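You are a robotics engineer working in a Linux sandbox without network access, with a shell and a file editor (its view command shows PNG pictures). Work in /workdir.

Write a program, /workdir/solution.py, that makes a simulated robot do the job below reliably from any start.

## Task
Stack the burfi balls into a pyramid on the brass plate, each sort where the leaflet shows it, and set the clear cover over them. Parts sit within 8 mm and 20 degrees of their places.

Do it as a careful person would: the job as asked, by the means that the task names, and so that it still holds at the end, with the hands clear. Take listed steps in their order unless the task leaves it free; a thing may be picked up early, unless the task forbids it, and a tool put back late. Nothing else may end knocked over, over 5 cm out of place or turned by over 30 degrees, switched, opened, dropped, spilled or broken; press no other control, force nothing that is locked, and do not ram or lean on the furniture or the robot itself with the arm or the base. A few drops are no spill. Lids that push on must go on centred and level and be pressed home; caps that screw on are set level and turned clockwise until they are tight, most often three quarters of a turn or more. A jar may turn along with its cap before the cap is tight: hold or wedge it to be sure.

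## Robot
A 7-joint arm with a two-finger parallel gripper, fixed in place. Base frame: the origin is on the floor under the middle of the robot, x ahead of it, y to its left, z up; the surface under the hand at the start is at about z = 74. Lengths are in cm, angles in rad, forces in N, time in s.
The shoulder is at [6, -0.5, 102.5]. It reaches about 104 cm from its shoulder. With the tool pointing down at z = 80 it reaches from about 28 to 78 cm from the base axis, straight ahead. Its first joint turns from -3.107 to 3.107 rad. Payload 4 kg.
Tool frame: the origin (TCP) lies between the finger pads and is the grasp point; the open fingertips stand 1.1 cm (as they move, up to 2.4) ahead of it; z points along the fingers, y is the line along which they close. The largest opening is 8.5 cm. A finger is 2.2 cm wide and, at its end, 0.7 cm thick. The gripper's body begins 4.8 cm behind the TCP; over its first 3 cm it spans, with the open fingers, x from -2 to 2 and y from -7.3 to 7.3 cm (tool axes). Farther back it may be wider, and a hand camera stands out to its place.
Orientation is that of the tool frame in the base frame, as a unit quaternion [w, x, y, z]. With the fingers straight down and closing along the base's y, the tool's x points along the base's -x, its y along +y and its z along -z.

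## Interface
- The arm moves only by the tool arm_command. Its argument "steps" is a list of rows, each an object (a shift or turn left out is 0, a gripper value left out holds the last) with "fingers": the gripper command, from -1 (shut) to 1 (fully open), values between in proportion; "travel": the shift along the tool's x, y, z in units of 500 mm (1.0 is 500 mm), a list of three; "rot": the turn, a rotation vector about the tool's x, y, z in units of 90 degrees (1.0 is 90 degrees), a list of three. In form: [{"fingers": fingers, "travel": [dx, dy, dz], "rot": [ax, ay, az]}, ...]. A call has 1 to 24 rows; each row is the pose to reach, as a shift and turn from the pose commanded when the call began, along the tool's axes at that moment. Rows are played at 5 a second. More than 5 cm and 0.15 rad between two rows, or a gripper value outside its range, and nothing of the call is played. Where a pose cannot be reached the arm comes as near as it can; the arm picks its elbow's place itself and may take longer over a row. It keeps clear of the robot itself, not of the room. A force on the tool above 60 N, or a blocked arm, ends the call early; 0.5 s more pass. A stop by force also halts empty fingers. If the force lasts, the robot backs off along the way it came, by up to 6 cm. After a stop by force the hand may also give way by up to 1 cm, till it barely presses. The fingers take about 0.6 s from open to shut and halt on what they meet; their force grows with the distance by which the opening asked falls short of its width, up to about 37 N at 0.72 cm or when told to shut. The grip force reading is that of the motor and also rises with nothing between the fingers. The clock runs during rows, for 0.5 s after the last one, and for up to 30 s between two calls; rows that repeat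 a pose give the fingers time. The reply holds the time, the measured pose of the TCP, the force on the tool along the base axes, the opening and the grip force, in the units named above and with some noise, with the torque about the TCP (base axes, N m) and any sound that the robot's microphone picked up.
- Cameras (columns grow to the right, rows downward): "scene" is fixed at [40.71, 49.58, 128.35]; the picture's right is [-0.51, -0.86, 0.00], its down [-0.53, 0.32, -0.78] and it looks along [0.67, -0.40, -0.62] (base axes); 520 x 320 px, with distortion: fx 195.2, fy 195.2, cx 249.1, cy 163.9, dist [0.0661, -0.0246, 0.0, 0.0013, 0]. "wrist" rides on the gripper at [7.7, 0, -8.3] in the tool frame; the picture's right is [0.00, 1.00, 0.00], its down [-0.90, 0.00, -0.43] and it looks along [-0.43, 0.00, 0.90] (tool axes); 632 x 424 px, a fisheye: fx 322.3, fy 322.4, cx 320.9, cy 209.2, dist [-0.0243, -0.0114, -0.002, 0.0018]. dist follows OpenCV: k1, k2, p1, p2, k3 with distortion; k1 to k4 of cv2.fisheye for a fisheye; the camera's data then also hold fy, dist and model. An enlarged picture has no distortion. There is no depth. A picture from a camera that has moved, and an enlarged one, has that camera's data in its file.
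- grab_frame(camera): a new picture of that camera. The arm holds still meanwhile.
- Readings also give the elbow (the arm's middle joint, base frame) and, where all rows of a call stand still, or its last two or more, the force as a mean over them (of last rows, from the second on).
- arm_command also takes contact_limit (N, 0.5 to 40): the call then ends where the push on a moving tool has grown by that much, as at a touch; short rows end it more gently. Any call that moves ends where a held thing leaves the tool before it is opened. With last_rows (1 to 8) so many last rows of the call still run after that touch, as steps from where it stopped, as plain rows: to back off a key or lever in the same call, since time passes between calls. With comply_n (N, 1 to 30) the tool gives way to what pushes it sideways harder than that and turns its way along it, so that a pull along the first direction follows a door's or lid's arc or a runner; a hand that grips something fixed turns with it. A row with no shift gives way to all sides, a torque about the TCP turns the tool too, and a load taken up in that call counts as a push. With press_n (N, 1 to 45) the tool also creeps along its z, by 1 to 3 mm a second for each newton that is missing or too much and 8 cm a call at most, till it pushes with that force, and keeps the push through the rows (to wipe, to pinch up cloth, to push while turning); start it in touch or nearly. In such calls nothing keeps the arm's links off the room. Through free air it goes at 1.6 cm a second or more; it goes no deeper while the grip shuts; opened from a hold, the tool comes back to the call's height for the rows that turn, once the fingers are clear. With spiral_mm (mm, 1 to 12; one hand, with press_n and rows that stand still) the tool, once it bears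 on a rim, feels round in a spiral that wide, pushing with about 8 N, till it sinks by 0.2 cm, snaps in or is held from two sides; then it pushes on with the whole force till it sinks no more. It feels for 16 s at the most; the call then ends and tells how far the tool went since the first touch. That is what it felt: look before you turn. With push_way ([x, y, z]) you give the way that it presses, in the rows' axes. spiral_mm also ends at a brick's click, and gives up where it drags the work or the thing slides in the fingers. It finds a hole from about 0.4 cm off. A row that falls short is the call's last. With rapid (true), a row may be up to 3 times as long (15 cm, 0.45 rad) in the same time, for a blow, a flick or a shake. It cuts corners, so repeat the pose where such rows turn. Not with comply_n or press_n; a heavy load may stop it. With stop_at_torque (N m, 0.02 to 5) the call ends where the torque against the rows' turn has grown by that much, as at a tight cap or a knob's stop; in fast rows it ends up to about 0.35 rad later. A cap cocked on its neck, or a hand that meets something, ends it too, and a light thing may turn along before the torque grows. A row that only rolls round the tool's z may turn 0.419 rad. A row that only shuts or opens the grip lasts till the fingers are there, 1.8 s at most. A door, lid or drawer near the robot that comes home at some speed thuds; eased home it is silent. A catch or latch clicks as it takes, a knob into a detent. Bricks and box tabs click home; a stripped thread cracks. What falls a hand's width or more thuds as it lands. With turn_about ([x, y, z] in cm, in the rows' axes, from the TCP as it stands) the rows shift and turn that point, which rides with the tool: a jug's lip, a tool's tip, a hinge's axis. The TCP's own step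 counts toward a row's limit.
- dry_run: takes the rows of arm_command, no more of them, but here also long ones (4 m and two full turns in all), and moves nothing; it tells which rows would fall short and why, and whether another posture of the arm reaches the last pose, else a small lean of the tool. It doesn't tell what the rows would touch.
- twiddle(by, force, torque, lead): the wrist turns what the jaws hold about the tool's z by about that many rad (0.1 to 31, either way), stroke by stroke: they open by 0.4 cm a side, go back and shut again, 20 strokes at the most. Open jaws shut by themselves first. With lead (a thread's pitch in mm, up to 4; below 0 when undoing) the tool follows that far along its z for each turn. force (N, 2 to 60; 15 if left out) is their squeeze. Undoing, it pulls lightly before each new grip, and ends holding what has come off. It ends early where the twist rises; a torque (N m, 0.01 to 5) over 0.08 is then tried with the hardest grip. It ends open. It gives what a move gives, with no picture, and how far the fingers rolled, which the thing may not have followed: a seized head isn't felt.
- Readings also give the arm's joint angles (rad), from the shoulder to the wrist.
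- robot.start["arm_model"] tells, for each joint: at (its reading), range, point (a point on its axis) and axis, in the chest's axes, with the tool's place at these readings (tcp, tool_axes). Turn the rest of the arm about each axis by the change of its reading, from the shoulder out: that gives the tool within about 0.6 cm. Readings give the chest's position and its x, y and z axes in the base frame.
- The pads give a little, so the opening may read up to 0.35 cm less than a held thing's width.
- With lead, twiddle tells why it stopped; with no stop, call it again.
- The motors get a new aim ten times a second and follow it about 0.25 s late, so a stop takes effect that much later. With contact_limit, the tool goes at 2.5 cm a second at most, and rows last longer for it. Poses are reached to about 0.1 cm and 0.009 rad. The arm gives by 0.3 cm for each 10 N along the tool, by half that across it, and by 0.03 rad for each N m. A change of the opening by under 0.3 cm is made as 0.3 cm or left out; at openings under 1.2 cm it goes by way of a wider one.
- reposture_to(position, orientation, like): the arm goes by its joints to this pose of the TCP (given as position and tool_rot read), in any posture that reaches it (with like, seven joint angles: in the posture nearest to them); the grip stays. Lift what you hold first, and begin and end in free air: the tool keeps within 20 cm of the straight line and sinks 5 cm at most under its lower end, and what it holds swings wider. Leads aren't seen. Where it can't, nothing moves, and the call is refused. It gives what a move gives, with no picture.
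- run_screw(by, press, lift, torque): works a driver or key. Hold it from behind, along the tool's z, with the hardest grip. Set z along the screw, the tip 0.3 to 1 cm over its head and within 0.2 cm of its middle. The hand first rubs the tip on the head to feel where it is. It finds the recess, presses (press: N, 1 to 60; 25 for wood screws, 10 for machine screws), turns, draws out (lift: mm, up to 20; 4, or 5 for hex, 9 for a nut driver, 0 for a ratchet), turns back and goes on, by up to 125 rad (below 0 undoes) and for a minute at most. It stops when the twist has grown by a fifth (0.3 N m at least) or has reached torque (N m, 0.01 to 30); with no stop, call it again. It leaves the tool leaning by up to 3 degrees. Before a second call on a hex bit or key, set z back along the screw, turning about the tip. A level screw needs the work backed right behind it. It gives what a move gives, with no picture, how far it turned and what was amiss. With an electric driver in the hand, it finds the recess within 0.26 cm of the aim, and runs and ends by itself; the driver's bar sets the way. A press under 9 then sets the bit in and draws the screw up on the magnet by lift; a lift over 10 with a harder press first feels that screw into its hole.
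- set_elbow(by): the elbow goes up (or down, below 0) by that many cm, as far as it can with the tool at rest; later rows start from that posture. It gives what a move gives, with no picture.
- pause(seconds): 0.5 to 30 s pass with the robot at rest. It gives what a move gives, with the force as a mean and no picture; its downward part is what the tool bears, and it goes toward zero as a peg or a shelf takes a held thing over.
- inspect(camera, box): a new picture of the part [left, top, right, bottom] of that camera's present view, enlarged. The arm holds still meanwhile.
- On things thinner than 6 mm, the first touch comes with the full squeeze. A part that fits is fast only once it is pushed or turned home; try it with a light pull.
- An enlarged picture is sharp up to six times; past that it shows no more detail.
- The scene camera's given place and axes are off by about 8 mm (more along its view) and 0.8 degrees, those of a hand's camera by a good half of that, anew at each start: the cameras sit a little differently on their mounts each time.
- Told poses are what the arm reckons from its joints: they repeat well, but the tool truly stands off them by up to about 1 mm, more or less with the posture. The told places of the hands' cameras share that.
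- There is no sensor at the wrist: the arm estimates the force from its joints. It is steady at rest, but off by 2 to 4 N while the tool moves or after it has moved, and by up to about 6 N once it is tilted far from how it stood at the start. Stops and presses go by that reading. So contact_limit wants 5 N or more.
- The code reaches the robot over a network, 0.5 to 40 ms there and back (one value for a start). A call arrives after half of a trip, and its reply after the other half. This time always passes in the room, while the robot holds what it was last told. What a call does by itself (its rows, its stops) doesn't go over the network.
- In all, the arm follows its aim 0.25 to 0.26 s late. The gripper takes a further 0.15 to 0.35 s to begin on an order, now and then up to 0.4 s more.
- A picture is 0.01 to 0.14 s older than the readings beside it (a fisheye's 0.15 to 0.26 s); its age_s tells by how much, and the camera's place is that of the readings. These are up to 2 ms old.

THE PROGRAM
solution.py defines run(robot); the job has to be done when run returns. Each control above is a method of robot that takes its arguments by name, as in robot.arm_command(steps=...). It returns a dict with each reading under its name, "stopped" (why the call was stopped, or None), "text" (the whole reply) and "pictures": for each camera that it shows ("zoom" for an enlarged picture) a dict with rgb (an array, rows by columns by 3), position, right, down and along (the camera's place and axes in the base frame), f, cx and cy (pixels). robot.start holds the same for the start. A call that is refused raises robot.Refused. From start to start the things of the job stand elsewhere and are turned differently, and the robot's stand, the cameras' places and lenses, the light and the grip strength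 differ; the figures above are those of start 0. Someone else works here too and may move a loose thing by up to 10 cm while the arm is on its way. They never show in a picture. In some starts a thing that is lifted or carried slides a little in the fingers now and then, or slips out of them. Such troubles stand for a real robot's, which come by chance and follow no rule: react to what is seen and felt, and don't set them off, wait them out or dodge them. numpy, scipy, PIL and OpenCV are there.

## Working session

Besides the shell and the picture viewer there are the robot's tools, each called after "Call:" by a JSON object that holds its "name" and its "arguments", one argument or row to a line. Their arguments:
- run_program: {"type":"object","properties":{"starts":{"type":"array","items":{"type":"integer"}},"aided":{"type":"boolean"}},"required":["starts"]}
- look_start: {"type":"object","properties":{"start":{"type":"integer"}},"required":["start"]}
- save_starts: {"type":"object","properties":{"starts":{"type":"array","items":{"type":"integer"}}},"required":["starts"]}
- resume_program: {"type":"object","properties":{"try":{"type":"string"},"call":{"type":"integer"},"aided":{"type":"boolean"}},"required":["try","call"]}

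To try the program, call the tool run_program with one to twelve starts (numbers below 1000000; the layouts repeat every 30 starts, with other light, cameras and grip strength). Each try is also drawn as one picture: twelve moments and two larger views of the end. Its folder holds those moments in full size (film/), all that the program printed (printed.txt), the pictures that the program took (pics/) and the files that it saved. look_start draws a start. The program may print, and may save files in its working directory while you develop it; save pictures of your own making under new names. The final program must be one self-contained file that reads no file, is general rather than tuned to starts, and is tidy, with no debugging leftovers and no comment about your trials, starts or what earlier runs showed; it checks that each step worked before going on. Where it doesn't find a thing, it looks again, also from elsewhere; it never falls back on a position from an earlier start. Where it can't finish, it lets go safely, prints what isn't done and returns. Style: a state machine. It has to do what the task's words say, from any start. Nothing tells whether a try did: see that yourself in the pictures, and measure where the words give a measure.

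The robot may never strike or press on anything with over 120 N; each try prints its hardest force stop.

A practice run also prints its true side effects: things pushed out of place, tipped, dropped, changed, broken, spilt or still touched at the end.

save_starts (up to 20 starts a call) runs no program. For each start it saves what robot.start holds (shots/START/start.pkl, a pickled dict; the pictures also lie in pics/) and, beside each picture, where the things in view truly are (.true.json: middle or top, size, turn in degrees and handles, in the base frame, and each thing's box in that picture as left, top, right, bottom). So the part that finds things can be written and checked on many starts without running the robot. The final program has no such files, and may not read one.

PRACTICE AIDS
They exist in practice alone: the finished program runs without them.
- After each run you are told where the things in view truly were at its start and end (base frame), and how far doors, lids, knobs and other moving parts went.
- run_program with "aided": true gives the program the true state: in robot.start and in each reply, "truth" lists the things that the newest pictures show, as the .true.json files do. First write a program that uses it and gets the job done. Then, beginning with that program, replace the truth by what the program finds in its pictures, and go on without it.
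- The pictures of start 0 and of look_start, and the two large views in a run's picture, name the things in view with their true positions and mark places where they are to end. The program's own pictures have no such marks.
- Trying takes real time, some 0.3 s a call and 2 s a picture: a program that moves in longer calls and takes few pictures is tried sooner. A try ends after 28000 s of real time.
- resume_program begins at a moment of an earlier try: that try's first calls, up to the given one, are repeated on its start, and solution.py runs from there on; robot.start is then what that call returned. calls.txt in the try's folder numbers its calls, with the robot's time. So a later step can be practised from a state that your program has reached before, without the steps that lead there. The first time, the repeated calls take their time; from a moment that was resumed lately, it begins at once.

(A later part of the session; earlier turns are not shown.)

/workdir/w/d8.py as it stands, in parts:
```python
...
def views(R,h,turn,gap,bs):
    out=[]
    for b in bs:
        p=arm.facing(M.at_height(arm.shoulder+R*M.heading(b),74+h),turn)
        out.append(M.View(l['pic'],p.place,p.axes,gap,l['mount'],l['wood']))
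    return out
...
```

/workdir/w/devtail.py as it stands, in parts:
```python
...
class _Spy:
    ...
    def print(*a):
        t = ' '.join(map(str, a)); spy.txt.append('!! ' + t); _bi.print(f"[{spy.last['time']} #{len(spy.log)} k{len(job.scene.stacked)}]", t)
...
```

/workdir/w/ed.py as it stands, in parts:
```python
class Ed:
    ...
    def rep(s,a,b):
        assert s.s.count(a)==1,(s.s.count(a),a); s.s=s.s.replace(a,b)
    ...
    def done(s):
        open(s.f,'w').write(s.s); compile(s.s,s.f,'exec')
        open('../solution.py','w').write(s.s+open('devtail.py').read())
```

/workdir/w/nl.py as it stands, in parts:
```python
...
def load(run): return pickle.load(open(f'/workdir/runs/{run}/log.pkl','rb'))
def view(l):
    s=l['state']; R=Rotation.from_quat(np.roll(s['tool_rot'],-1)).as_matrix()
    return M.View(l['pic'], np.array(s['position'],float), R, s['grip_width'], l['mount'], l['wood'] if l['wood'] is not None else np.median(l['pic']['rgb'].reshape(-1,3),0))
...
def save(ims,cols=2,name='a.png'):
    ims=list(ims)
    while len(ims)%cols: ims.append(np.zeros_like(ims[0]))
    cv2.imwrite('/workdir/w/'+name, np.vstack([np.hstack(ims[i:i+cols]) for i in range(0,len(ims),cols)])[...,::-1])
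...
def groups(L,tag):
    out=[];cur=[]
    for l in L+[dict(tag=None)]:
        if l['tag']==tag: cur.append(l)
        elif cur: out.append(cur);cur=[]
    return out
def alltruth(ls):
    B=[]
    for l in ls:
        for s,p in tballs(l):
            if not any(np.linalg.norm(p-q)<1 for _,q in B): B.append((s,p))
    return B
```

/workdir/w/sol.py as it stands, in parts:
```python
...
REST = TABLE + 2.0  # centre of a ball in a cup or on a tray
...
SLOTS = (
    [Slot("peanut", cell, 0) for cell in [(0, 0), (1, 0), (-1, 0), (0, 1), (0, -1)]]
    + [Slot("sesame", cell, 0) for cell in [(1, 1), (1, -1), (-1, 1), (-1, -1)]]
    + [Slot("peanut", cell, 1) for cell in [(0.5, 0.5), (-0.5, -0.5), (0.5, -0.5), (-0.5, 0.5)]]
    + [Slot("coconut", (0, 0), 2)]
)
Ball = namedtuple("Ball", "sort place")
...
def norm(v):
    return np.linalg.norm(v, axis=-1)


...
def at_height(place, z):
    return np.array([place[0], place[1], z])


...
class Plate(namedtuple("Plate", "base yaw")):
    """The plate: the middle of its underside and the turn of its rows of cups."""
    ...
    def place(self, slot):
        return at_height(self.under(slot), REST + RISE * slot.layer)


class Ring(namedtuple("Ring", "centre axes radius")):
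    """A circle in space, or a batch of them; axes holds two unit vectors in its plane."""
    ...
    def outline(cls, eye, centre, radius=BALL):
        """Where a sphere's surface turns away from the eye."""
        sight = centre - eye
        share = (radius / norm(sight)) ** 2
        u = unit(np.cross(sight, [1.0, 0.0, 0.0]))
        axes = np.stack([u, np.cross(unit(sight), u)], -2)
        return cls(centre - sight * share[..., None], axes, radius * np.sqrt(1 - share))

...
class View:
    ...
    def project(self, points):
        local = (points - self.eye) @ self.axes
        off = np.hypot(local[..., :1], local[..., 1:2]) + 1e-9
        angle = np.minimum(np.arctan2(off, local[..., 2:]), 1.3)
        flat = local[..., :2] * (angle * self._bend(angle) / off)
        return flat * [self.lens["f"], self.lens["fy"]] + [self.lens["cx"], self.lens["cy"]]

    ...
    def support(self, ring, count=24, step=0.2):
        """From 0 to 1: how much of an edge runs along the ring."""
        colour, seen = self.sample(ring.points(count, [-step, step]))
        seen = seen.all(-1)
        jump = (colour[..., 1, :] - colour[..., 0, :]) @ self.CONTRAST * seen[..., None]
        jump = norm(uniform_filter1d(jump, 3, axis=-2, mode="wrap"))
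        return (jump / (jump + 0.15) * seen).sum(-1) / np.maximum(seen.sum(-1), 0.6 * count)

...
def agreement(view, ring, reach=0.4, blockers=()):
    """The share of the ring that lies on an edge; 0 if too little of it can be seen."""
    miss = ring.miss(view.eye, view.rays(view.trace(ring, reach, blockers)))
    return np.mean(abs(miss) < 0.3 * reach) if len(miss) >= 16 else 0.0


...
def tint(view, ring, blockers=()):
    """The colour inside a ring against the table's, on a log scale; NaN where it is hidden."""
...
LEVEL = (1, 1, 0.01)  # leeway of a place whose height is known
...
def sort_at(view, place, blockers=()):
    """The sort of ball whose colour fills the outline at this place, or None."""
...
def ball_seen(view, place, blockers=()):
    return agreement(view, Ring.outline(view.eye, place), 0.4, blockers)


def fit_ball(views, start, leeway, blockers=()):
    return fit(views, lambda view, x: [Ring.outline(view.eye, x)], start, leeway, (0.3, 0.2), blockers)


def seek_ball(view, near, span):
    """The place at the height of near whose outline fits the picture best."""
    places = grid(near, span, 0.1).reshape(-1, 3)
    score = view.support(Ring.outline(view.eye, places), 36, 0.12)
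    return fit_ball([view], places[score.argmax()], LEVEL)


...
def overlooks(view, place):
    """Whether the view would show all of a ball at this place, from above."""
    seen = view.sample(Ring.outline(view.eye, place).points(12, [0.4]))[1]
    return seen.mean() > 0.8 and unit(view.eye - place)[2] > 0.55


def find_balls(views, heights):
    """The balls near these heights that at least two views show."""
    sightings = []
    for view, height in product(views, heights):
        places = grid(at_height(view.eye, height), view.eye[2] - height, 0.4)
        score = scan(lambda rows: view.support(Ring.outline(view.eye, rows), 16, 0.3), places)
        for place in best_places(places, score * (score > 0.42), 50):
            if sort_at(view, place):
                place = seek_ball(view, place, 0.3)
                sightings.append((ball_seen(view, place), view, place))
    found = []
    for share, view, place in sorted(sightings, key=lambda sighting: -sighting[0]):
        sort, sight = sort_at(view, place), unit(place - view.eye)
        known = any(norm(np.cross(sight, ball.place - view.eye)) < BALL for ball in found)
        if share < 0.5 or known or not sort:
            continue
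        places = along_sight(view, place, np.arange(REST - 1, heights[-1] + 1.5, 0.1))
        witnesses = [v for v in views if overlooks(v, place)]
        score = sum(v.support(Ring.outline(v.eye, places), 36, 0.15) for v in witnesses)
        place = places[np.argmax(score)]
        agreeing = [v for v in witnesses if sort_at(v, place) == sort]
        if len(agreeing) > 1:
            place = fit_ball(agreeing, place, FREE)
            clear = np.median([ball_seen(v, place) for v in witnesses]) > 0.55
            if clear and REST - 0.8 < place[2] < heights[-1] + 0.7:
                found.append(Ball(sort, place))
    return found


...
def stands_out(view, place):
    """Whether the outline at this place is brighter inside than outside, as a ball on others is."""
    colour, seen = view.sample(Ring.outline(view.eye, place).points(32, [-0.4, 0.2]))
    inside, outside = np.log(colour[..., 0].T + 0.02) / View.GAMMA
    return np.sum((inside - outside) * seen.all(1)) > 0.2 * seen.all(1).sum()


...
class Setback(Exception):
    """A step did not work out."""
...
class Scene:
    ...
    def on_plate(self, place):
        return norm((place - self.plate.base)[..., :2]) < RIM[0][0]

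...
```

```bash
cd /workdir && sed -n '900,1500p' w/sol.py; cat w/devtail.py w/mk.py w/nl.py w/ed.py
```

```text
        self.hold = (now - view.tcp) @ view.tool * [1, 0, 1]
        self.load = Load(BALL_WIDTH, arm.pose)
        arm.grip(SQUEEZE)
        self.check_load()
        self.failures.pop()
        if not self.scene.on_plate(place):
            self.vacated.append(place)
        return self.carry

    def holding(self):
        return self.load is not None and self.load.widths[0] < self.arm.width < self.load.widths[1]

    def check_load(self):
        if not self.holding():
            raise Setback("nothing is held")

    def carry_height(self, goal):
        """The TCP's height at which a held ball passes just over all on its way to the goal."""
        scene = self.scene
        balls = [ball.place for ball in scene.loose] + [scene.plate.place(slot) for slot in scene.stacked]
        height = max([REST] + [place[2] for place in balls]) + 2 * BALL + tip(2 * BALL) + 1.0
        way = np.linspace(at_height(self.arm.pose.place, height), at_height(goal.place, height), 30)
        clear = scene.depth_in_cover((way[:, None] + HAND @ goal.axes.T).reshape(-1, 3)) == 0
        return max(height, goal.place[2] + 3) if clear else TRAVEL + 1

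    def follow_load(self):
        """Looks how the ball sits in the fingers and where the plate is; returns the plate's shift."""
        self.check_load()
        view = self.arm.look()
        hold = measure_hold(view, self.hold)
        if hold[2] > self.hold[2] + 0.15:
            self.hold = hold
        return self.follow_plate(view) if self.slot else 0.0

    def carry(self):
        goal = self.plan_release(self.hold).pose
        height = self.carry_height(goal)
        self.arm.travel(goal.raised_to(height), height=height, speed=12.0)
        return self.carry if self.follow_load() > 0.5 else self.set_down

    def set_down(self):
        """Lowers the ball by feel, with a last look just over its seat, and lets it go."""
        arm = self.arm
        goal = self.plan_release(self.hold).pose
        if abs(goal.yaw - arm.pose.yaw) > 0.02:
            arm.move(goal.raised_to(arm.pose.place[2]), rest=0)
        if arm.feel(goal.shifted(1.3 * UP)) > 0.4:
            raise Setback("the ball's seat is blocked")
        hold, seat = self.hold, self.scene.plate.base
        if self.follow_load() > 0.5:
            return self.carry
        goal = goal.shifted(goal.axes @ (hold - self.hold) + self.scene.plate.base - seat)
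        if arm.feel(goal) > 0.6:
            raise Setback("the ball's seat is blocked")
        self.check_load()
        arm.grip(RELEASE)
        self.load = None
        arm.move(arm.pose.shifted(3 * UP), speed=6.0, rest=0)
        if self.slot is None:
            self.scene.loose.append(Ball(self.ball.sort, self.parking))
            return self.choose
        self.scene.stacked.add(self.slot)
        return self.check_stack

    def check_stack(self):
        scene = self.scene
        view = self.arm.look_from(self.over_plate(self.arm.pose.yaw - self.arm.bearing(scene.plate.base)))
        self.follow_plate(view)
        if read_stack([view], scene.plate, scene.stacked) != scene.stacked:
            raise Setback("the stack doesn't look as it should")
        if len(scene.stacked) > self.most_stacked:
            self.most_stacked, self.setbacks = len(scene.stacked), 0
        return self.choose

    # Covering

    def knob_grasp(self, base):
        """The pose that takes the knob high up, with the lower fingertip corner off the dome."""
        pose = self.arm.facing(base + (KNOB[0][1] - 0.7) * UP, 0.0, 6.0)
        lean = norm(pose.lean)
        return pose.backed(tip(KNOB_WIDTH[1]) - (1.2 - 1.1 * np.sin(lean)) / np.cos(lean))

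    def aim_cover(self):
        """Measures the knob from two sides, the second being the way in."""
        arm, scene = self.arm, self.scene
        if scene.cover is None:
            raise Setback("no cover in sight")
        way = at_height(scene.cover - arm.shoulder, 0.0)
        lookout = at_height(arm.shoulder + unit(way) * min(norm(way), 62.0), TABLE + 26)
        view = arm.look_from(arm.facing(lookout, 1.5 + 0.4 * (self.setbacks % 3)), NARROW)
        base = None if scene.on_plate(scene.cover) else find_cover([view], scene.plate)
        base = scene.cover if base is None else base
        views = [view] if knob_seen(view, base) else []
        arm.move(self.knob_grasp(base).backed(7), gap=5.5)
        base = locate_cover(views + [arm.look()], base, 1.5)
        if base is None:
            raise Setback("the cover isn't where it was")
        scene.cover = at_height(base, TABLE) if abs(base[2] - TABLE) < 0.25 else base
        return self.pick_cover

    def pick_cover(self):
        arm, base = self.arm, self.scene.cover
        grasp = self.knob_grasp(base)
        arm.move(grasp.backed(4), speed=12.0, rest=0)
        if arm.feel(grasp) > 0.5:
            raise Setback("something is in the fingers' way")
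        now = locate_cover([arm.look()], base, 0.9)
        if now is None or norm(now - base) > 0.5:
            raise Setback("the knob isn't between the fingers")
        self.hold = (base - arm.pose.place) @ arm.pose.axes * [1, 0, 1]
        self.load = Load(KNOB_WIDTH, arm.pose)
        arm.grip(0.0)
        self.check_load()
        if self.cover_spot is None:
            self.cover_spot = base
        return self.park_cover if self.uncovering else self.carry_cover

    def cover_pose(self, base):
        """The pose that holds the cover upright with its underside at this place."""
        taken_at, bearing = self.load.taken_at, self.arm.bearing(base)
        swing = bearing - taken_at.yaw
        pose = Pose(base, bearing, Rotation.from_rotvec(swing * UP).apply(taken_at.lean))
        return pose.shifted(-pose.axes @ self.hold)

    def bring_cover(self, end):
        """Lifts the cover and brings it over this place, keeping on the robot's side of the leaflet."""
        corners = [self.arm.pose.place + self.arm.pose.axes @ self.hold, end]
        if norm((corners[0] - end)[:2]) > 15:
            beside = max(corners, key=lambda corner: norm(corner - self.scene.plate.base))
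            corners.insert(1, [min(corners[0][0], end[0]) - 3, beside[1]])
        self.arm.move(*[self.cover_pose(at_height(xy, TABLE + COVER_LIFT)) for xy in corners], speed=10.0)
        self.check_load()

    def lower_cover(self, base):
        """Lowers the cover by feel onto this place and lets it go."""
        arm, goal = self.arm, self.cover_pose(base - 0.1 * UP)
        arm.move(goal.raised_to(arm.pose.place[2]), rest=0)
        if arm.feel(goal) > 2.0:
            raise Setback("the cover doesn't go all the way down")
        arm.grip(5.5)
        self.load = None
        arm.move(arm.pose.backed(7), speed=8.0, rest=0)

    def carry_cover(self):
        self.bring_cover(self.scene.plate.base)
        return self.carry_cover if self.follow_plate(self.arm.look()) > 0.5 else self.seat_cover

    def seat_cover(self):
        self.lower_cover(self.scene.plate.base + PLATE_FLOOR * UP)
        return self.check_cover

    def park_cover(self):
        """Returns the cover to where it first stood, so that the stack can be mended."""
        self.bring_cover(self.cover_spot)
        self.lower_cover(self.cover_spot)
        return self.survey

    def check_cover(self):
        """Looks from three sides whether the cover is seated and the top ball still lies under it."""
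        scene, spin = self.scene, 0.3 * (self.setbacks % 3)
        views = [self.arm.look_from(self.over_plate(turn - spin, 24.0, -5.0)) for turn in (1.0, 1.9, 2.8)]
        self.follow_plate(views[-1])
        seat = scene.plate.base + PLATE_FLOOR * UP
        scene.cover = locate_cover(views, seat, 2.5)
        if scene.cover is None:
            raise Setback("the cover isn't seen on the plate")
        self.uncovering = not crowned(views, scene.plate, scene.cover)
        self.covered = norm(scene.cover - seat) < 0.5 and not self.uncovering
        if self.covered:
            return self.finish
        self.setbacks += 1
        return self.aim_cover if self.setbacks < MAX_SETBACKS else self.give_up

    # Setbacks and endings

    def free_hand(self):
        """Puts back what is held, lets go and rises clear."""
        arm = self.arm
        if self.holding() and self.load.widths == KNOB_WIDTH:
            self.park_cover()
        elif self.holding():
            arm.travel(self.load.taken_at.shifted(3 * UP), speed=10.0)
            arm.feel(self.load.taken_at)
        self.load = None
        arm.grip(max(arm.gap, RELEASE))
        arm.move(arm.pose.raised_to(max(arm.pose.place[2], TRAVEL + 3)), speed=10.0)

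    def recover(self):
        self.free_hand()
        self.robot.pause(seconds=2)
        return self.find_plate

    def give_up(self):
        try:
            self.free_hand()
        except (Setback, self.robot.Refused) as setback:
            print(f"give_up: {setback}")
        return self.finish

    def finish(self):
        missing = [slot.sort for slot in SLOTS if slot not in self.scene.stacked]
        if missing:
            print("Not done: balls still to be stacked:", ", ".join(missing))
        print("Done: the pyramid stands under its cover." if self.covered else "Not done: the cover isn't set.")
        return None


def run(robot):
    Job(robot).run()


# ---- development wrapper (not part of the final program)
import pickle as _pk, builtins as _bi, traceback as _tb
def FAULTS(rng): return {}
#FAULTS#
class _Spy:
    def __init__(s, robot):
        s.r, s.log, s.txt, s.state, s.count = robot, [], [], '', {}
        s.start, s.Refused, s.last, s.drop = robot.start, robot.Refused, robot.start, None
    def __getattr__(s, name):
        def call(**kw):
            if name == 'arm_command' and s.drop is not None and len(kw['steps']) > 3:
                n = max(1, int(s.drop * min(len(kw['steps']), 20))); s.drop = None
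                steps = [dict(x) for x in kw['steps'][:n + 4]]
                steps += [dict(steps[-1]) for _ in range(n + 4 - len(steps))]
                for x in steps[n:]: x['fingers'] = 0.05
                r = dict(s.r.arm_command(steps=steps)); r['stopped'] = 'FAULT at %s' % r['position']
            else: r = getattr(s.r, name)(**kw)
            if name == 'grab_frame':
                T = r.get('truth'); T = T['things'] if isinstance(T, dict) else T
                j = s.job
                s.log.append(dict(t=r.get('time'), tag=s.state, pic=r['pictures']['wrist'], truth=T, state={k: v for k, v in s.last.items() if k not in ('pictures', 'truth', 'text')},
                    k=len(j.scene.stacked), mount=j.arm.mount, wood=j.arm.table_colour, plate=j.scene.plate and tuple(j.scene.plate), hold=j.hold, ball=j.ball and tuple(j.ball), cover=j.scene.cover, stacked=[SLOTS.index(x) for x in j.scene.stacked]))
            elif 'position' in r:
                s.last = r
                if r.get('stopped'): s.txt.append(f"   STOP {r['stopped']} {r['position']} {r['wrist_force']} {r['grip_width']}")
            return r
        return call
def run(robot):
    global print
    np.set_printoptions(precision=2, suppress=True, linewidth=200)
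    spy = _Spy(robot); job = spy.job = Job(spy)
    faults = FAULTS(np.random.default_rng(int(robot.start['pictures']['wrist']['rgb'].sum())))
    def print(*a):
        t = ' '.join(map(str, a)); spy.txt.append('!! ' + t); _bi.print(f"[{spy.last['time']} #{len(spy.log)} k{len(job.scene.stacked)}]", t)
    for name in 'unfold find_plate calibrate survey review choose aim pick carry set_down check_stack aim_cover pick_cover carry_cover seat_cover check_cover park_cover recover give_up finish'.split():
        if not hasattr(job, name): continue
        def wrap(f, name):
            def g():
                spy.state = name; n = spy.count[name] = spy.count.get(name, 0) + 1
                sc = job.scene; line = f"{spy.last['time']} #{len(spy.log)} {name} k{len(sc.stacked)}"
                if name == 'choose': line += f" loose {len(sc.loose)} cover {sc.cover}" + (str([(b.sort[0], b.place.round(1).tolist()) for b in sc.loose]) if spy.prev == 'review' else '')
                if name in ('pick', 'carry', 'set_down', 'check_stack'): line += f" {job.ball.sort} {job.ball.place} hold {job.hold} turn {np.degrees(job.arm.pose.yaw - job.arm.bearing(job.arm.pose.place)):.0f} w {job.arm.width} plate {sc.plate.base[:2]} {np.degrees(sc.plate.yaw):.1f}"
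                if name == 'survey': line += f" mount {job.arm.mount - job.arm.told_mount} wood {job.arm.table_colour}"
                if 'cover' in name or name == 'finish': line += f" {sc.cover} {sc.plate}"
                spy.txt.append(line); spy.prev = name
                if (name, n) in faults: spy.drop = faults[name, n]
                return f()
            g.__name__ = name
            return g
        setattr(job, name, wrap(getattr(job, name), name))
    try: job.run()
    except Exception: print(_tb.format_exc())
    finally:
        _pk.dump(spy.log, open('log.pkl', 'wb')); open('notes.txt', 'w').write('\n'.join(spy.txt) + '\n')
import sys
F={'none':'','balls':"def FAULTS(rng): return {('carry', int(n)): rng.uniform(0.05, 1.0) for n in (rng.integers(1, 9), rng.integers(9, 16))}",
'cover':"def FAULTS(rng): return {('carry_cover', 1): rng.uniform(0.3, 1.0)}"}
open('/workdir/solution.py','w').write(open('/workdir/w/sol.py').read()+open('/workdir/w/devtail.py').read().replace('#FAULTS#',F.get(sys.argv[1],sys.argv[1])))
import pickle, numpy as np, cv2, importlib, sys
from scipy.spatial.transform import Rotation
sys.path.insert(0,'/workdir/w')
import sol as M
np.set_printoptions(precision=2, suppress=True, linewidth=200)
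def load(run): return pickle.load(open(f'/workdir/runs/{run}/log.pkl','rb'))
def view(l):
    s=l['state']; R=Rotation.from_quat(np.roll(s['tool_rot'],-1)).as_matrix()
    return M.View(l['pic'], np.array(s['position'],float), R, s['grip_width'], l['mount'], l['wood'] if l['wood'] is not None else np.median(l['pic']['rgb'].reshape(-1,3),0))
def draw(im,v,ring,c=(255,0,0),sc=1):
    p=v.project(ring.points(40,[0.0])).reshape(-1,2)
    for q in p: cv2.circle(im,tuple(np.int32((q+.5)*sc)),1,c,-1)
def save(ims,cols=2,name='a.png'):
    ims=list(ims)
    while len(ims)%cols: ims.append(np.zeros_like(ims[0]))
    cv2.imwrite('/workdir/w/'+name, np.vstack([np.hstack(ims[i:i+cols]) for i in range(0,len(ims),cols)])[...,::-1])
def tballs(l): return [(t['name'].split()[0],np.array(t['centre'])) for t in l['truth'] if 'ball' in t['name']]
def groups(L,tag):
    out=[];cur=[]
    for l in L+[dict(tag=None)]:
        if l['tag']==tag: cur.append(l)
        elif cur: out.append(cur);cur=[]
    return out
def alltruth(ls):
    B=[]
    for l in ls:
        for s,p in tballs(l):
            if not any(np.linalg.norm(p-q)<1 for _,q in B): B.append((s,p))
    return B
class Ed:
    def __init__(s,f='sol.py'): s.f=f; s.s=open(f).read()
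    def rep(s,a,b):
        assert s.s.count(a)==1,(s.s.count(a),a); s.s=s.s.replace(a,b)
    def span(s,a,b,new):
        i=s.s.index(a); j=s.s.index(b,i); s.s=s.s[:i]+new+s.s[j:]
    def done(s):
        open(s.f,'w').write(s.s); compile(s.s,s.f,'exec')
        open('../solution.py','w').write(s.s+open('devtail.py').read())
```

```bash
cd /workdir && cat w/d15.py; ls runs | tail -30; df -h . | tail -1; cat runs/012*66*/notes.txt | grep -n -E "!!|STOP" | head -30
```

```text
from nl import *
import glob
ims=[]
for run in sorted(glob.glob('../runs/012_*/log.pkl')):
    L=load(run.split('/')[-2])
    for gi,g in enumerate(groups(L,'review')):
        plate=M.Plate(*g[-1]['plate']); T=alltruth(g); vs=[view(l) for l in g]
        st=[(s,p) for s,p in T if M.norm((p-plate.base)[:2])<9.8 and not any(M.norm(p-plate.place(x))<.8 and x.sort==s for x in M.SLOTS)]
        for s,p in st:
            F=M.find_balls(vs,[M.REST,M.REST+M.RISE]); hit=[b for b in F if M.norm(b.place-p)<1]
            bl=[q for _,q in T if q[2]>p[2]+1]
            print(run.split('/')[-2],gi,s,p,'r %.1f'%M.norm((p-plate.base)[:2]),'found',[b.place-p for b in hit])
            if not hit or '49' in run:
              for v,l in zip(vs,g):
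                q=M.seek_ball(v,p,.3)
                print('     over',M.overlooks(v,p),'sup %.2f seen %.2f %.2f'%(v.support(M.Ring.outline(v.eye,p),16,.3),M.ball_seen(v,q),M.ball_seen(v,q,bl)),M.sort_at(v,q),np.array(M.tint(v,M.Ring.outline(v.eye,q))),q-p)
                if gi in (2,3) :
                    im=l['pic']['rgb'].copy(); draw(im,v,M.Ring.outline(v.eye,p),(0,255,0)); ims.append(im[:320,130:510])
    if '49' in run or '66' in run:
        for g in groups(L,'aim'):
            plate=M.Plate(*g[-1]['plate'])
            if M.norm((g[0]['ball'][1]-plate.base)[:2])<9.8 and g[0]['ball'][0]=='peanut':
                vs=[view(l) for l in g]; guess=g[0]['ball'][1]; p=M.fit_ball(vs,M.seek_ball(vs[1],guess,.8),M.FREE); t=min([q for _,q in alltruth(g)],key=lambda q:M.norm(q-guess))
                print('  aim',guess-t,p-t,[round(M.ball_seen(v,p),2) for v in vs],np.array(M.tint(vs[1],M.Ring.outline(vs[1].eye,p))))
save(ims,5)
010_start35
010_start36
010_start37
010_start38
010_start39
010_start40
010_start41
010_start42
011_start14
011_start16
011_start17
011_start33
011_start41
011_start43
011_start44
011_start45
011_start46
011_start48
011_start49
011_start6
012_start45
012_start49
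012_start60
012_start61
012_start62
012_start63
012_start64
012_start65
012_start66
012_start67
/dev/vda        252G  9.4G   72G  12% /
16:   STOP FAULT at [63.56, -1.72, 82.63] [63.56, -1.72, 82.63] [1.1, -0.4, -1.9] 4.49
17:!! carry: FAULT at [63.56, -1.72, 82.63]
62:   STOP FAULT at [56.91, 2.53, 82.64] [56.91, 2.53, 82.64] [2.2, 1.5, 1.0] 4.49
63:!! carry: FAULT at [56.91, 2.53, 82.64]
93:!! choose: no peanut ball in sight
99:!! choose: no peanut ball in sight
105:!! choose: no peanut ball in sight
111:!! choose: no peanut ball in sight
118:!! aim: the peanut ball isn't where it was
124:!! choose: no peanut ball in sight
131:!! aim: the peanut ball isn't where it was
138:!! aim: the peanut ball isn't where it was
141:!! Not done: balls still to be stacked: peanut, coconut
142:!! Not done: the cover isn't set.
```

```bash
cd /workdir/w && timeout 550 python d15.py 2>&1 | tail -80
```

```text
012_start49 2 peanut [66.3 15.9 75.9] r 7.1 found []
     over True sup 0.63 seen 0.61 0.61 peanut [-0.13  0.09  0.15  0.05 -0.45] [-0.04  0.08  0.  ]
     over True sup 0.61 seen 0.51 0.51 peanut [-0.22  0.1   0.16  0.05 -0.33] [-0.    0.07  0.  ]
     over True sup 0.57 seen 0.57 0.57 peanut [-0.21  0.12  0.15  0.05 -0.39] [-0.05  0.11  0.  ]
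012_start49 3 peanut [66.3 15.9 75.9] r 7.2 found [array([-0.05,  0.04,  0.18])]
     over True sup 0.65 seen 0.57 0.57 peanut [-0.19  0.11  0.14  0.05 -0.55] [-0.01  0.16  0.  ]
     over True sup 0.61 seen 0.49 0.49 peanut [-0.18  0.1   0.16  0.05 -0.27] [-0.04  0.02  0.  ]
     over True sup 0.56 seen 0.66 0.66 peanut [-0.22  0.12  0.16  0.06 -0.43] [-0.05  0.08  0.  ]
012_start49 4 peanut [66.3 15.9 75.9] r 7.1 found [array([-0.02,  0.06,  0.12])]
     over True sup 0.62 seen 0.61 0.61 peanut [-0.15  0.1   0.14  0.05 -0.47] [-0.02  0.07  0.  ]
     over True sup 0.62 seen 0.54 0.54 peanut [-0.14  0.11  0.13  0.05 -0.22] [0.01 0.07 0.  ]
     over True sup 0.56 seen 0.61 0.61 peanut [-0.21  0.12  0.15  0.05 -0.43] [-0.03  0.08  0.  ]
012_start49 5 peanut [66.3 15.9 75.9] r 7.1 found [array([-0.04,  0.06,  0.13])]
     over True sup 0.63 seen 0.61 0.61 peanut [-0.21  0.1   0.15  0.05 -0.55] [-0.02  0.12  0.  ]
     over True sup 0.60 seen 0.54 0.54 peanut [-0.25  0.11  0.15  0.05 -0.36] [-0.03  0.05  0.  ]
     over True sup 0.57 seen 0.63 0.63 peanut [-0.21  0.11  0.16  0.05 -0.44] [-0.03  0.1   0.  ]
  aim [-0.05  0.04  0.18] [-0.09  0.    0.08] [np.float64(0.43), np.float64(0.64)] [-0.15  0.08  0.12  0.06 -0.32]
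  aim [-0.02  0.06  0.12] [-0.09  0.11  0.35] [np.float64(0.61), np.float64(0.43)] [-0.26  0.12  0.14  0.06 -0.35]
  aim [-0.04  0.06  0.13] [-0.12 -0.26 -0.43] [np.float64(0.64), np.float64(0.55)] [-0.17  0.09  0.12  0.06 -0.31]
012_start61 2 sesame [57.2 -8.4 76. ] r 7.4 found [array([0.04, 0.02, 0.05])]
012_start66 1 peanut [62.   4.8 75.9] r 7.0 found []
     over True sup 0.65 seen 0.57 0.57 peanut [-0.32  0.1   0.21  0.05 -0.51] [0.08 0.06 0.  ]
     over True sup 0.61 seen 0.46 0.46 peanut [-0.14  0.1   0.19  0.05 -0.19] [0.07 0.06 0.  ]
     over True sup 0.58 seen 0.48 0.48 peanut [-0.11  0.12  0.18  0.05 -0.26] [0.06 0.09 0.  ]
012_start66 2 peanut [61.9  5.1 75.9] r 7.3 found []
     over True sup 0.66 seen 0.66 0.66 peanut [-0.41  0.12  0.19  0.05 -0.74] [-0.    0.01  0.  ]
     over True sup 0.56 seen 0.51 0.51 peanut [-0.23  0.12  0.18  0.05 -0.33] [ 0.01 -0.03  0.  ]
     over True sup 0.51 seen 0.58 0.58 peanut [-0.21  0.12  0.18  0.05 -0.39] [ 0.1   0.09 -0.  ]
012_start66 3 peanut [61.9  5.1 75.9] r 7.2 found []
     over True sup 0.67 seen 0.70 0.70 peanut [-0.33  0.12  0.18  0.05 -0.65] [ 0.01 -0.02  0.  ]
     over True sup 0.55 seen 0.46 0.46 peanut [-0.27  0.12  0.19  0.05 -0.39] [ 0.03 -0.01  0.  ]
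     over True sup 0.50 seen 0.66 0.66 peanut [-0.33  0.13  0.18  0.05 -0.5 ] [ 0.12  0.07 -0.  ]
012_start66 4 peanut [61.9  5.1 75.9] r 7.3 found []
     over True sup 0.66 seen 0.67 0.67 peanut [-0.39  0.11  0.18  0.05 -0.71] [ 0.   -0.01  0.  ]
     over True sup 0.56 seen 0.46 0.46 peanut [-0.3   0.12  0.2   0.05 -0.4 ] [ 0.06 -0.03  0.  ]
     over True sup 0.54 seen 0.69 0.69 peanut [-0.17  0.12  0.17  0.05 -0.38] [ 0.1   0.09 -0.  ]
012_start66 5 peanut [61.9  5.1 75.9] r 7.3 found []
     over True sup 0.66 seen 0.70 0.70 peanut [-0.35  0.11  0.19  0.05 -0.66] [0.01 0.01 0.  ]
     over True sup 0.55 seen 0.48 0.48 peanut [-0.3   0.12  0.2   0.05 -0.41] [ 0.03 -0.05  0.  ]
     over True sup 0.52 seen 0.58 0.58 peanut [-0.3   0.12  0.18  0.05 -0.51] [ 0.11  0.07 -0.  ]
012_start66 6 peanut [61.9  5.1 75.9] r 7.3 found [array([0.06, 0.05, 0.01])]
012_start66 7 peanut [61.9  5.1 75.9] r 7.3 found []
     over True sup 0.68 seen 0.69 0.69 peanut [-0.35  0.11  0.18  0.05 -0.7 ] [ 0.02 -0.02  0.  ]
     over True sup 0.57 seen 0.46 0.46 peanut [-0.24  0.11  0.2   0.05 -0.34] [ 0.07 -0.    0.  ]
     over True sup 0.53 seen 0.78 0.78 peanut [-0.2   0.14  0.16  0.05 -0.36] [ 0.12  0.12 -0.  ]
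012_start66 8 peanut [61.9  5.1 75.9] r 7.3 found [array([ 0.01, -0.02,  0.22])]
012_start66 9 peanut [61.9  5.1 75.9] r 7.3 found [array([ 0.09,  0.03, -0.02])]
  aim [0.06 0.05 0.01] [0.04 0.16 0.27] [np.float64(0.31), np.float64(0.54)] [-0.38  0.12  0.21  0.05 -0.5 ]
  aim [ 0.01 -0.02  0.22] [0.04 0.12 0.22] [np.float64(0.39), np.float64(0.54)] [-0.34  0.12  0.2   0.05 -0.42]
  aim [ 0.09  0.03 -0.02] [-0.02  0.16  0.27] [np.float64(0.3), np.float64(0.52)] [-0.45  0.13  0.21  0.05 -0.56]
```

```bash
cd /workdir/w && cat > d16.py <<'EOF'
from nl import *
import glob, sys
src=open('sol.py').read().replace("if share < 0.5 or known","if share < 0.35 or known").replace("""            clear = np.median([ball_seen(v, place) for v in witnesses]) > 0.55
            if clear and REST - 0.8 < place[2] < heights[-1] + 0.7:
                found.append(Ball(sort, place))""","""            cl = np.median([ball_seen(v, place) for v in witnesses])
            if cl>0.25 and REST - 0.8 < place[2] < heights[-1] + 0.7:
                found.append(Ball(sort, place)); INFO.append((sort,place,share,cl,len(agreeing),len(witnesses),np.median([v.support(Ring.outline(v.eye,place),36,.15) for v in witnesses])))""")
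G={'INFO':[], '__name__':'x'}; exec(src,G)
for run in sorted(glob.glob('../runs/01[12]_*/log.pkl'))[int(sys.argv[1])::2]:
    L=load(run.split('/')[-2])
    for gi,g in enumerate(groups(L,'review')[:4]):
        g=g[-3:]
        plate=M.Plate(*g[-1]['plate']); T=alltruth(g); vs=[view(l) for l in g]
        G['INFO'].clear(); G['find_balls'](vs,[M.REST,M.REST+M.RISE])
        seats=[plate.place(M.SLOTS[i]) for i in g[-1]['stacked']]
        for s,p,sh,cl,na,nw,sup in G['INFO']:
            if M.norm((p-plate.base)[:2])<9.8:
                true=[q for t,q in T if t==s and M.norm(q-p)<1]
                seated=any(M.norm(p-plate.place(x))<.8 for x in M.SLOTS)
                near=min([M.norm(p-x) for x in seats],default=9)
                if not true or not seated: print(run.split('/')[-2],gi,'k',len(seats),'TRUE' if true else 'FALSE',s,p-M.at_height(plate.base,0),'share %.2f cl %.2f %d/%d sup %.2f near %.1f'%(sh,cl,na,nw,sup,near),flush=True)
EOF
(timeout 560 python d16.py 0 > o0.txt 2>&1 &  timeout 560 python d16.py 1 > o1.txt 2>&1; wait); cat o0.txt o1.txt
```

```text
012_start45 0 k 0 FALSE peanut [ 6.57  4.73 75.79] share 0.45 cl 0.37 3/3 sup 0.43 near 9.0
012_start45 0 k 0 FALSE peanut [ 7.36  3.26 75.9 ] share 0.39 cl 0.36 2/3 sup 0.40 near 9.0
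012_start45 1 k 7 FALSE peanut [ 7.34  3.58 75.59] share 0.48 cl 0.40 3/3 sup 0.44 near 3.3
012_start45 1 k 7 FALSE peanut [ 6.6   2.02 77.72] share 0.42 cl 0.28 3/3 sup 0.36 near 3.2
012_start45 1 k 7 FALSE peanut [ 5.44  5.95 75.98] share 0.42 cl 0.37 3/3 sup 0.43 near 3.3
012_start45 2 k 8 FALSE peanut [ 7.34  3.61 75.62] share 0.55 cl 0.42 3/3 sup 0.44 near 3.3
012_start60 1 k 5 FALSE peanut [ 0.91  1.98 75.44] share 0.54 cl 0.48 2/3 sup 0.43 near 1.9
012_start62 0 k 0 FALSE peanut [ 6.78  3.7  75.27] share 0.45 cl 0.42 2/3 sup 0.44 near 9.0
012_start66 1 k 1 TRUE peanut [ 2.05  6.77 76.02] share 0.58 cl 0.48 3/3 sup 0.61 near 7.1
012_start66 2 k 7 TRUE peanut [ 1.92  7.03 75.95] share 0.69 cl 0.49 3/3 sup 0.59 near 3.7
012_start66 3 k 12 TRUE peanut [ 1.91  6.99 75.91] share 0.72 cl 0.52 3/3 sup 0.59 near 3.7
011_start46 1 k 14 FALSE peanut [ 3.07  0.72 78.5 ] share 0.63 cl 0.25 2/3 sup 0.37 near 1.7
011_start6 0 k 0 FALSE peanut [ 7.4   3.3  75.55] share 0.43 cl 0.36 2/3 sup 0.41 near 9.0
011_start6 0 k 0 FALSE peanut [ 4.44  5.91 76.88] share 0.36 cl 0.42 2/3 sup 0.42 near 9.0
012_start49 2 k 11 TRUE peanut [-0.97  7.14 76.03] share 0.63 cl 0.54 3/3 sup 0.57 near 3.7
012_start49 3 k 12 TRUE peanut [-0.93  7.15 76.08] share 0.69 cl 0.57 3/3 sup 0.57 near 3.7
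012_start61 2 k 8 TRUE sesame [-2.6  -6.85 76.05] share 0.97 cl 0.96 3/3 sup 0.65 near 4.0
012_start67 0 k 0 FALSE peanut [ 3.06  7.54 75.57] share 0.40 cl 0.34 2/3 sup 0.43 near 9.0
012_start67 1 k 7 FALSE peanut [ 5.34  3.02 77.6 ] share 0.40 cl 0.40 2/3 sup 0.47 near 3.3
012_start67 2 k 8 FALSE peanut [ 2.3   7.28 76.45] share 0.42 cl 0.34 2/3 sup 0.45 near 3.1
012_start67 2 k 8 FALSE peanut [ 5.51  5.76 76.12] share 0.39 cl 0.30 2/3 sup 0.44 near 3.1
```

```bash
cd /workdir/w && cat > d17.py <<'EOF'
from nl import *
import glob, sys
def cl(v,p):
    r=M.Ring.outline(v.eye,p); return M.agreement(v,r,.4), float(v.support(r,36,.15))
R={}
for run in sorted(glob.glob('../runs/01[12]_*/log.pkl'))[int(sys.argv[1])::2]:
    L=load(run.split('/')[-2])
    for tag in ('aim','pick'):
      for g in groups(L,tag):
        plate=M.Plate(*g[-1]['plate']); s,guess=g[0]['ball']; vs=[view(l) for l in g]
        T=[q for _,q in alltruth(g)]
        if not T: continue
        t=min(T,key=lambda q:M.norm(q-guess))
        on=M.norm((guess-plate.base)[:2])<9.8
        if tag=='aim':
            if len(vs)<2: continue
            p=M.fit_ball(vs,M.seek_ball(vs[1],guess,.8),M.FREE)
            if on: 
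                p2=M.fit_ball(vs,M.at_height(p,M.REST),M.LEVEL)
                print(run.split('/')[-2],s,'free',p-t,'level',p2-t,np.array([cl(v,p) for v in vs]).ravel(),np.array([cl(v,p2) for v in vs]).ravel())
        else: p=M.seek_ball(vs[0],guess,.6)
        ok=M.norm(p-t)<.7
        c=np.array([cl(v,p) for v in vs])
        R.setdefault((tag,s,bool(on),bool(ok)),[]).append(np.r_[c.min(0),c.mean(1).min(),c.mean()])
for k,v in sorted(R.items()): v=np.array(v); print(k,len(v),'min',v.min(0),'max',v.max(0))
EOF
(timeout 560 python d17.py 0 > o0.txt 2>&1 &  timeout 560 python d17.py 1 > o1.txt 2>&1; wait); cat o0.txt o1.txt; cat d11.py
```

```text
012_start66 peanut free [0.04 0.16 0.27] level [0.05 0.11 0.1 ] [0.31 0.49 0.54 0.51] [0.3  0.49 0.45 0.5 ]
012_start66 peanut free [0.04 0.12 0.22] level [0.04 0.08 0.1 ] [0.39 0.46 0.54 0.51] [0.42 0.45 0.51 0.51]
012_start66 peanut free [-0.02  0.16  0.27] level [0.01 0.12 0.1 ] [0.3  0.48 0.52 0.5 ] [0.24 0.48 0.52 0.5 ]
('aim', 'coconut', False, True) 9 min [0.63 0.44 0.53 0.68] max [1.   0.57 0.79 0.81]
('aim', 'peanut', False, True) 94 min [0.79 0.71 0.77 0.81] max [1.   0.84 0.91 0.91]
('aim', 'peanut', True, True) 3 min [0.3  0.46 0.39 0.45] max [0.39 0.49 0.42 0.47]
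('aim', 'sesame', False, True) 42 min [0.91 0.71 0.85 0.86] max [1.   0.78 0.89 0.9 ]
('pick', 'coconut', False, True) 9 min [0.96 0.59 0.79 0.79] max [1.   0.69 0.85 0.85]
('pick', 'peanut', False, True) 94 min [0.77 0.73 0.76 0.76] max [1.   0.81 0.91 0.91]
('pick', 'sesame', False, True) 42 min [0.84 0.61 0.72 0.72] max [1.   0.72 0.86 0.86]
012_start49 peanut free [-0.09  0.    0.08] level [-0.09  0.01  0.1 ] [0.43 0.52 0.64 0.59] [0.43 0.52 0.64 0.59]
012_start49 peanut free [-0.09  0.11  0.35] level [-0.05  0.03  0.1 ] [0.61 0.57 0.43 0.55] [0.64 0.56 0.46 0.55]
012_start49 peanut free [-0.12 -0.26 -0.43] level [-0.1  -0.01  0.1 ] [0.64 0.54 0.55 0.53] [0.43 0.53 0.69 0.59]
012_start61 sesame free [0.02 0.05 0.08] level [0.01 0.02 0.  ] [0.88 0.66 1.   0.69] [0.91 0.66 1.   0.69]
('aim', 'coconut', False, True) 10 min [0.54 0.45 0.5  0.66] max [1.   0.59 0.79 0.81]
('aim', 'peanut', False, True) 95 min [0.54 0.5  0.52 0.57] max [1.   0.84 0.92 0.92]
('aim', 'peanut', True, True) 3 min [0.43 0.52 0.48 0.54] max [0.55 0.55 0.54 0.57]
('aim', 'sesame', False, True) 42 min [0.93 0.71 0.85 0.86] max [1.   0.82 0.91 0.91]
('aim', 'sesame', True, True) 1 min [0.88 0.66 0.77 0.81] max [0.88 0.66 0.77 0.81]
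('pick', 'coconut', False, True) 10 min [0.98 0.6  0.8  0.8 ] max [1.   0.7  0.85 0.85]
('pick', 'peanut', False, True) 95 min [0.71 0.54 0.63 0.63] max [1.   0.81 0.9  0.9 ]
('pick', 'peanut', True, False) 1 min [0.58 0.58 0.58 0.58] max [0.58 0.58 0.58 0.58]
('pick', 'sesame', False, True) 42 min [0.78 0.6  0.71 0.71] max [1.   0.72 0.86 0.86]
('pick', 'sesame', True, True) 1 min [0.91 0.64 0.78 0.78] max [0.91 0.64 0.78 0.78]
import os; os.environ['OMP_NUM_THREADS']='1';os.environ['OPENBLAS_NUM_THREADS']='1'
from nl import *
import glob,time,sys
for run in sorted(glob.glob(f'../runs/{sys.argv[1]}_*/log.pkl')):
    L=load(run.split('/')[-2])
    for g in groups(L,'survey'):
        vs=[view(l) for l in g]; plate=M.Plate(*g[0]['plate']); t=time.process_time()
        F=[b for b in M.find_balls(vs,[M.REST]) if M.norm((b.place-plate.base)[:2])>9.8]; dt=time.process_time()-t
        T=[(s,p) for s,p in alltruth(g) if M.norm((p-plate.base)[:2])>9.8]
        err=[min([M.norm(b.place-p) for b in F if b.sort==s],default=9) for s,p in T]
        c=M.find_cover(vs,plate); tc=[t['centre'] for l in g for t in l['truth'] if 'cover' in t['name']]
        print(run.split('/')[-2],'%.1fs'%dt,len(T),'maxerr %.2f'%max(err,default=0),'false',[(b.sort,b.place.round(0).tolist()) for b in F if not any(M.norm(b.place-p)<1 for _,p in T)],'cover',None if c is None else (c-tc[0])[:2],flush=True)
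```

```bash
cd /workdir/w && python - <<'EOF'
from ed import Ed
e=Ed()
e.rep('''def ball_seen(view, place, blockers=()):
    return agreement(view, Ring.outline(view.eye, place), 0.4, blockers)
''','''def ball_seen(view, place):
    """From 0 to 1: how clearly a ball's outline shows, even where other edges run beside it."""
    ring = Ring.outline(view.eye, place)
    return max(agreement(view, ring), view.support(ring, 36, 0.15))
''')
e.rep('''    shares = [ball_seen(view, seated, knob) for view in views]
''','''    shares = [agreement(view, Ring.outline(view.eye, seated), 0.4, knob) for view in views]
''')
e.rep("for v in witnesses]) > 0.55","for v in witnesses]) > 0.54")
e.rep('''        if min(ball_seen(view, place) for view in views) < 0.45 or sort_at(views[1], place) != self.ball.sort:
            raise Setback(f"the {self.ball.sort} ball isn't where it was")
        place = at_height(place, REST) if abs(place[2] - REST) < 0.25 else place
''','''        if abs(place[2] - REST) < (0.7 if self.scene.on_plate(place) else 0.2):
            place = fit_ball(views, at_height(place, REST), LEVEL)
        clear = min(ball_seen(view, place) for view in views) > 0.4
        if not clear or sort_at(views[1], place) != self.ball.sort:
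            raise Setback(f"the {self.ball.sort} ball isn't where it was")
''')
e.rep("if ball_seen(view, now) < 0.45 or","if ball_seen(view, now) < 0.4 or")
e.done()
EOF
(timeout 570 python d11.py 011 > o0.txt 2>&1 &  timeout 570 python d11.py 010 > o1.txt 2>&1; wait); cat o0.txt o1.txt
```

```text
011_start14 11.6s 14 maxerr 0.29 false [] cover [ 0.03 -0.13]
011_start16 12.2s 14 maxerr 0.21 false [('coconut', [70.0, 64.0, 76.0])] cover [-0.    0.04]
011_start17 12.5s 14 maxerr 0.21 false [('coconut', [65.0, 60.0, 76.0])] cover [-0.04  0.06]
011_start33 10.3s 14 maxerr 0.24 false [] cover [-0.08 -0.02]
011_start41 9.9s 14 maxerr 0.15 false [('coconut', [75.0, 65.0, 76.0])] cover [0.   0.02]
011_start43 12.5s 14 maxerr 0.21 false [('coconut', [66.0, 65.0, 76.0])] cover [-0.04 -0.05]
011_start44 11.2s 14 maxerr 0.19 false [('coconut', [65.0, 60.0, 76.0])] cover [-0.    0.04]
011_start46 11.4s 14 maxerr 0.17 false [('coconut', [70.0, 64.0, 76.0])] cover [ 0.02 -0.  ]
011_start46 9.9s 0 maxerr 0.00 false [('coconut', [70.0, 64.0, 76.0])] cover [ 0.06 -0.1 ]
011_start48 10.7s 14 maxerr 0.18 false [('coconut', [75.0, 60.0, 76.0])] cover [-0.01  0.05]
011_start6 13.2s 14 maxerr 0.21 false [('coconut', [70.0, 55.0, 76.0])] cover [0.04 0.1 ]
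010_start31 5.0s 14 maxerr 0.39 false [] cover [0.2  0.35]
010_start32 4.7s 14 maxerr 5.98 false [('coconut', [65.0, 49.0, 76.0])] cover [-0.17 -0.05]
010_start32 4.9s 2 maxerr 0.24 false [] cover [-0.15 -0.01]
010_start33 3.7s 14 maxerr 6.26 false [] cover [-0.11  0.05]
010_start33 2.9s 3 maxerr 9.00 false [] cover [-0.04  0.06]
010_start33 2.4s 3 maxerr 9.00 false [] cover [-0.1   0.06]
010_start33 2.8s 3 maxerr 9.00 false [] cover [-0.1   0.02]
010_start33 2.5s 3 maxerr 9.00 false [] cover [-0.09  0.11]
010_start33 2.8s 2 maxerr 9.00 false [] cover [-0.1   0.07]
010_start33 2.4s 2 maxerr 9.00 false [] cover [-0.03  0.02]
010_start33 3.1s 2 maxerr 9.00 false [] cover [-0.07  0.04]
010_start33 2.4s 2 maxerr 9.00 false [] cover [-0.05 -0.03]
010_start34 5.7s 14 maxerr 0.31 false [('coconut', [66.0, 54.0, 76.0])] cover [-0.16 -0.22]
010_start35 4.7s 14 maxerr 0.14 false [] cover [0.08 0.07]
010_start36 4.7s 14 maxerr 0.27 false [('coconut', [70.0, 55.0, 76.0])] cover [-0.02 -0.02]
010_start36 5.9s 0 maxerr 0.00 false [('coconut', [70.0, 54.0, 76.0])] cover [0.03 0.07]
010_start37 3.4s 14 maxerr 5.95 false [] cover [-0.1  -0.04]
010_start37 4.8s 2 maxerr 0.19 false [] cover [0.05 0.12]
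010_start38 4.2s 14 maxerr 6.10 false [] cover [-0.03  0.13]
010_start38 6.1s 8 maxerr 0.33 false [('coconut', [51.0, 49.0, 76.0])] cover [0.02 0.13]
010_start39 3.8s 14 maxerr 0.40 false [] cover [-0.14  0.18]
010_start40 3.9s 14 maxerr 0.28 false [] cover [-0.01 -0.03]
010_start41 3.6s 14 maxerr 6.35 false [] cover [ 0.04 -0.21]
010_start41 3.7s 2 maxerr 0.28 false [] cover None
010_start41 2.5s 0 maxerr 0.00 false [] cover None
010_start41 1.7s 0 maxerr 0.00 false [] cover [ 0.12 -0.28]
010_start41 3.4s 0 maxerr 0.00 false [] cover None
010_start41 3.0s 0 maxerr 0.00 false [] cover None
010_start41 2.1s 0 maxerr 0.00 false [] cover [ 0.05 -0.1 ]
010_start41 3.4s 0 maxerr 0.00 false [] cover None
010_start41 2.9s 0 maxerr 0.00 false [] cover None
010_start42 4.4s 14 maxerr 5.91 false [('coconut', [66.0, 31.0, 76.0])] cover [0.04 0.04]
010_start42 5.0s 2 maxerr 0.10 false [] cover [-0.13  0.09]
```

```bash
cd /workdir/w && cat > d18.py <<'EOF'
from nl import *
ims=[]
for run in ['011_start16','011_start41','011_start48','011_start6']:
    L=load(run); g=groups(L,'survey')[0]; vs=[view(l) for l in g]; T=alltruth(g)
    print(run,[t['name'] for t in g[8]['truth'] if 'ball' not in t['name']], 'plate',g[0]['plate'], 'far', max(M.norm((p-g[0]['plate'][0])[:2]) for _,p in T))
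    for b in M.find_balls(vs,[M.REST]):
        if b.sort=='coconut':
            row=[]
            for v,l in zip(vs,g):
                if M.overlooks(v,b.place):
                    r=M.Ring.outline(v.eye,b.place)
                    print('  ',b.place,'%.2f %.2f'%(M.agreement(v,r),v.support(r,36,.15)),M.sort_at(v,b.place),np.array(M.tint(v,r)),M.stands_out(v,b.place))
                    u,w=v.project(b.place).astype(int); im=cv2.copyMakeBorder(l['pic']['rgb'],60,60,60,60,0)[w:w+120,u:u+120]
                    row.append(cv2.resize(im,None,fx=2,fy=2))
            ims+= (row+[np.zeros_like(row[0])]*5)[:5]
save(ims,5)
EOF
python d18.py
```

```text
011_start16 ['brass plate', 'clear cover'] plate (array([67.48,  6.84, 74.  ]), np.float64(-0.004219805729682468)) far 33.639547542980736
   [ 61.19 -10.19  76.06] 0.76 0.48 coconut [ 0.45 -0.17 -0.3   0.02  0.14] True
   [ 61.19 -10.19  76.06] 1.00 0.63 coconut [ 0.41 -0.17 -0.3   0.02  0.11] True
   [ 61.19 -10.19  76.06] 0.84 0.56 coconut [ 0.22 -0.16 -0.29  0.02 -0.05] True
   [ 61.19 -10.19  76.06] 1.00 0.61 coconut [ 0.38 -0.17 -0.3   0.02  0.11] True
   [ 61.19 -10.19  76.06] 0.84 0.58 coconut [ 0.36 -0.18 -0.3   0.02 -0.02] True
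   [70.28 64.45 76.03] 0.61 0.49 coconut [ 0.15 -0.24 -0.34  0.03 -0.75] False
   [70.28 64.45 76.03] 0.48 0.50 coconut [ 0.19 -0.26 -0.35  0.02 -0.93] False
   [70.28 64.45 76.03] 0.55 0.52 coconut [ 0.17 -0.26 -0.34  0.04 -1.19] False
011_start41 ['brass plate', 'clear cover'] plate (array([71.16,  7.59, 74.  ]), np.float64(-0.05172543992810563)) far 32.77997700163179
   [63.07 -9.01 76.08] 0.63 0.42 coconut [ 0.26 -0.18 -0.3   0.03 -0.15] False
   [63.07 -9.01 76.08] 0.96 0.57 coconut [ 0.19 -0.17 -0.3   0.03 -0.13] True
   [63.07 -9.01 76.08] 1.00 0.58 coconut [ 0.19 -0.17 -0.29  0.02 -0.09] True
   [63.07 -9.01 76.08] 1.00 0.61 coconut [ 0.21 -0.17 -0.29  0.02 -0.06] True
   [63.07 -9.01 76.08] 0.76 0.53 coconut [ 0.09 -0.18 -0.28  0.03 -0.34] True
   [75.38 64.54 75.9 ] 0.61 0.51 coconut [ 0.01 -0.28 -0.35  0.02 -1.04] False
   [75.38 64.54 75.9 ] 0.60 0.52 coconut [ 0.06 -0.27 -0.34  0.03 -1.2 ] False
011_start48 ['brass plate', 'clear cover'] plate (array([65.56,  4.82, 74.  ]), np.float64(0.03862836133690628)) far 32.45513849802623
   [ 69.5  -18.45  76.11] 0.75 0.52 coconut [ 0.35 -0.19 -0.29  0.03 -0.04] True
   [ 69.5  -18.45  76.11] 0.91 0.61 coconut [ 0.31 -0.19 -0.29  0.03 -0.13] True
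   [ 69.5  -18.45  76.11] 1.00 0.61 coconut [ 0.32 -0.19 -0.28  0.02  0.04] True
   [ 69.5  -18.45  76.11] 0.85 0.53 coconut [ 0.28 -0.19 -0.28  0.02 -0.04] True
   [75.48 59.54 75.86] 0.57 0.46 coconut [ 0.13 -0.28 -0.34  0.03 -0.78] False
   [75.48 59.54 75.86] 0.61 0.45 coconut [ 0.18 -0.28 -0.35  0.02 -0.62] False
   [75.48 59.54 75.86] 0.55 0.49 None [ 0.1  -0.3  -0.35  0.03 -1.03] False
   [75.48 59.54 75.86] 0.61 0.46 coconut [ 0.06 -0.29 -0.34  0.03 -1.3 ] False
011_start6 ['brass plate', 'clear cover'] plate (array([60.07, -1.92, 74.  ]), np.float64(-0.15955308421837514)) far 32.67657978071104
   [ 64.62 -20.19  76.04] 0.82 0.47 coconut [ 0.32 -0.18 -0.26  0.02 -0.03] True
   [ 64.62 -20.19  76.04] 1.00 0.64 coconut [ 0.43 -0.18 -0.26  0.02  0.13] True
   [ 64.62 -20.19  76.04] 0.90 0.65 coconut [ 0.29 -0.18 -0.26  0.02 -0.12] True
   [ 64.62 -20.19  76.04] 1.00 0.60 coconut [ 0.34 -0.17 -0.26  0.02  0.  ] True
   [ 64.62 -20.19  76.04] 1.00 0.60 coconut [ 0.31 -0.17 -0.26  0.02  0.  ] True
   [70.4  54.65 75.87] 0.52 0.47 coconut [ 0.21 -0.27 -0.31  0.02 -0.92] False
   [70.4  54.65 75.87] 0.60 0.47 coconut [ 0.25 -0.27 -0.31  0.02 -0.76] False
   [70.4  54.65 75.87] 0.67 0.50 coconut [ 0.1  -0.26 -0.31  0.02 -1.12] False
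   [70.4  54.65 75.87] 0.16 0.42 None [-0.3  -0.25 -0.31  0.06 -2.03] False
```

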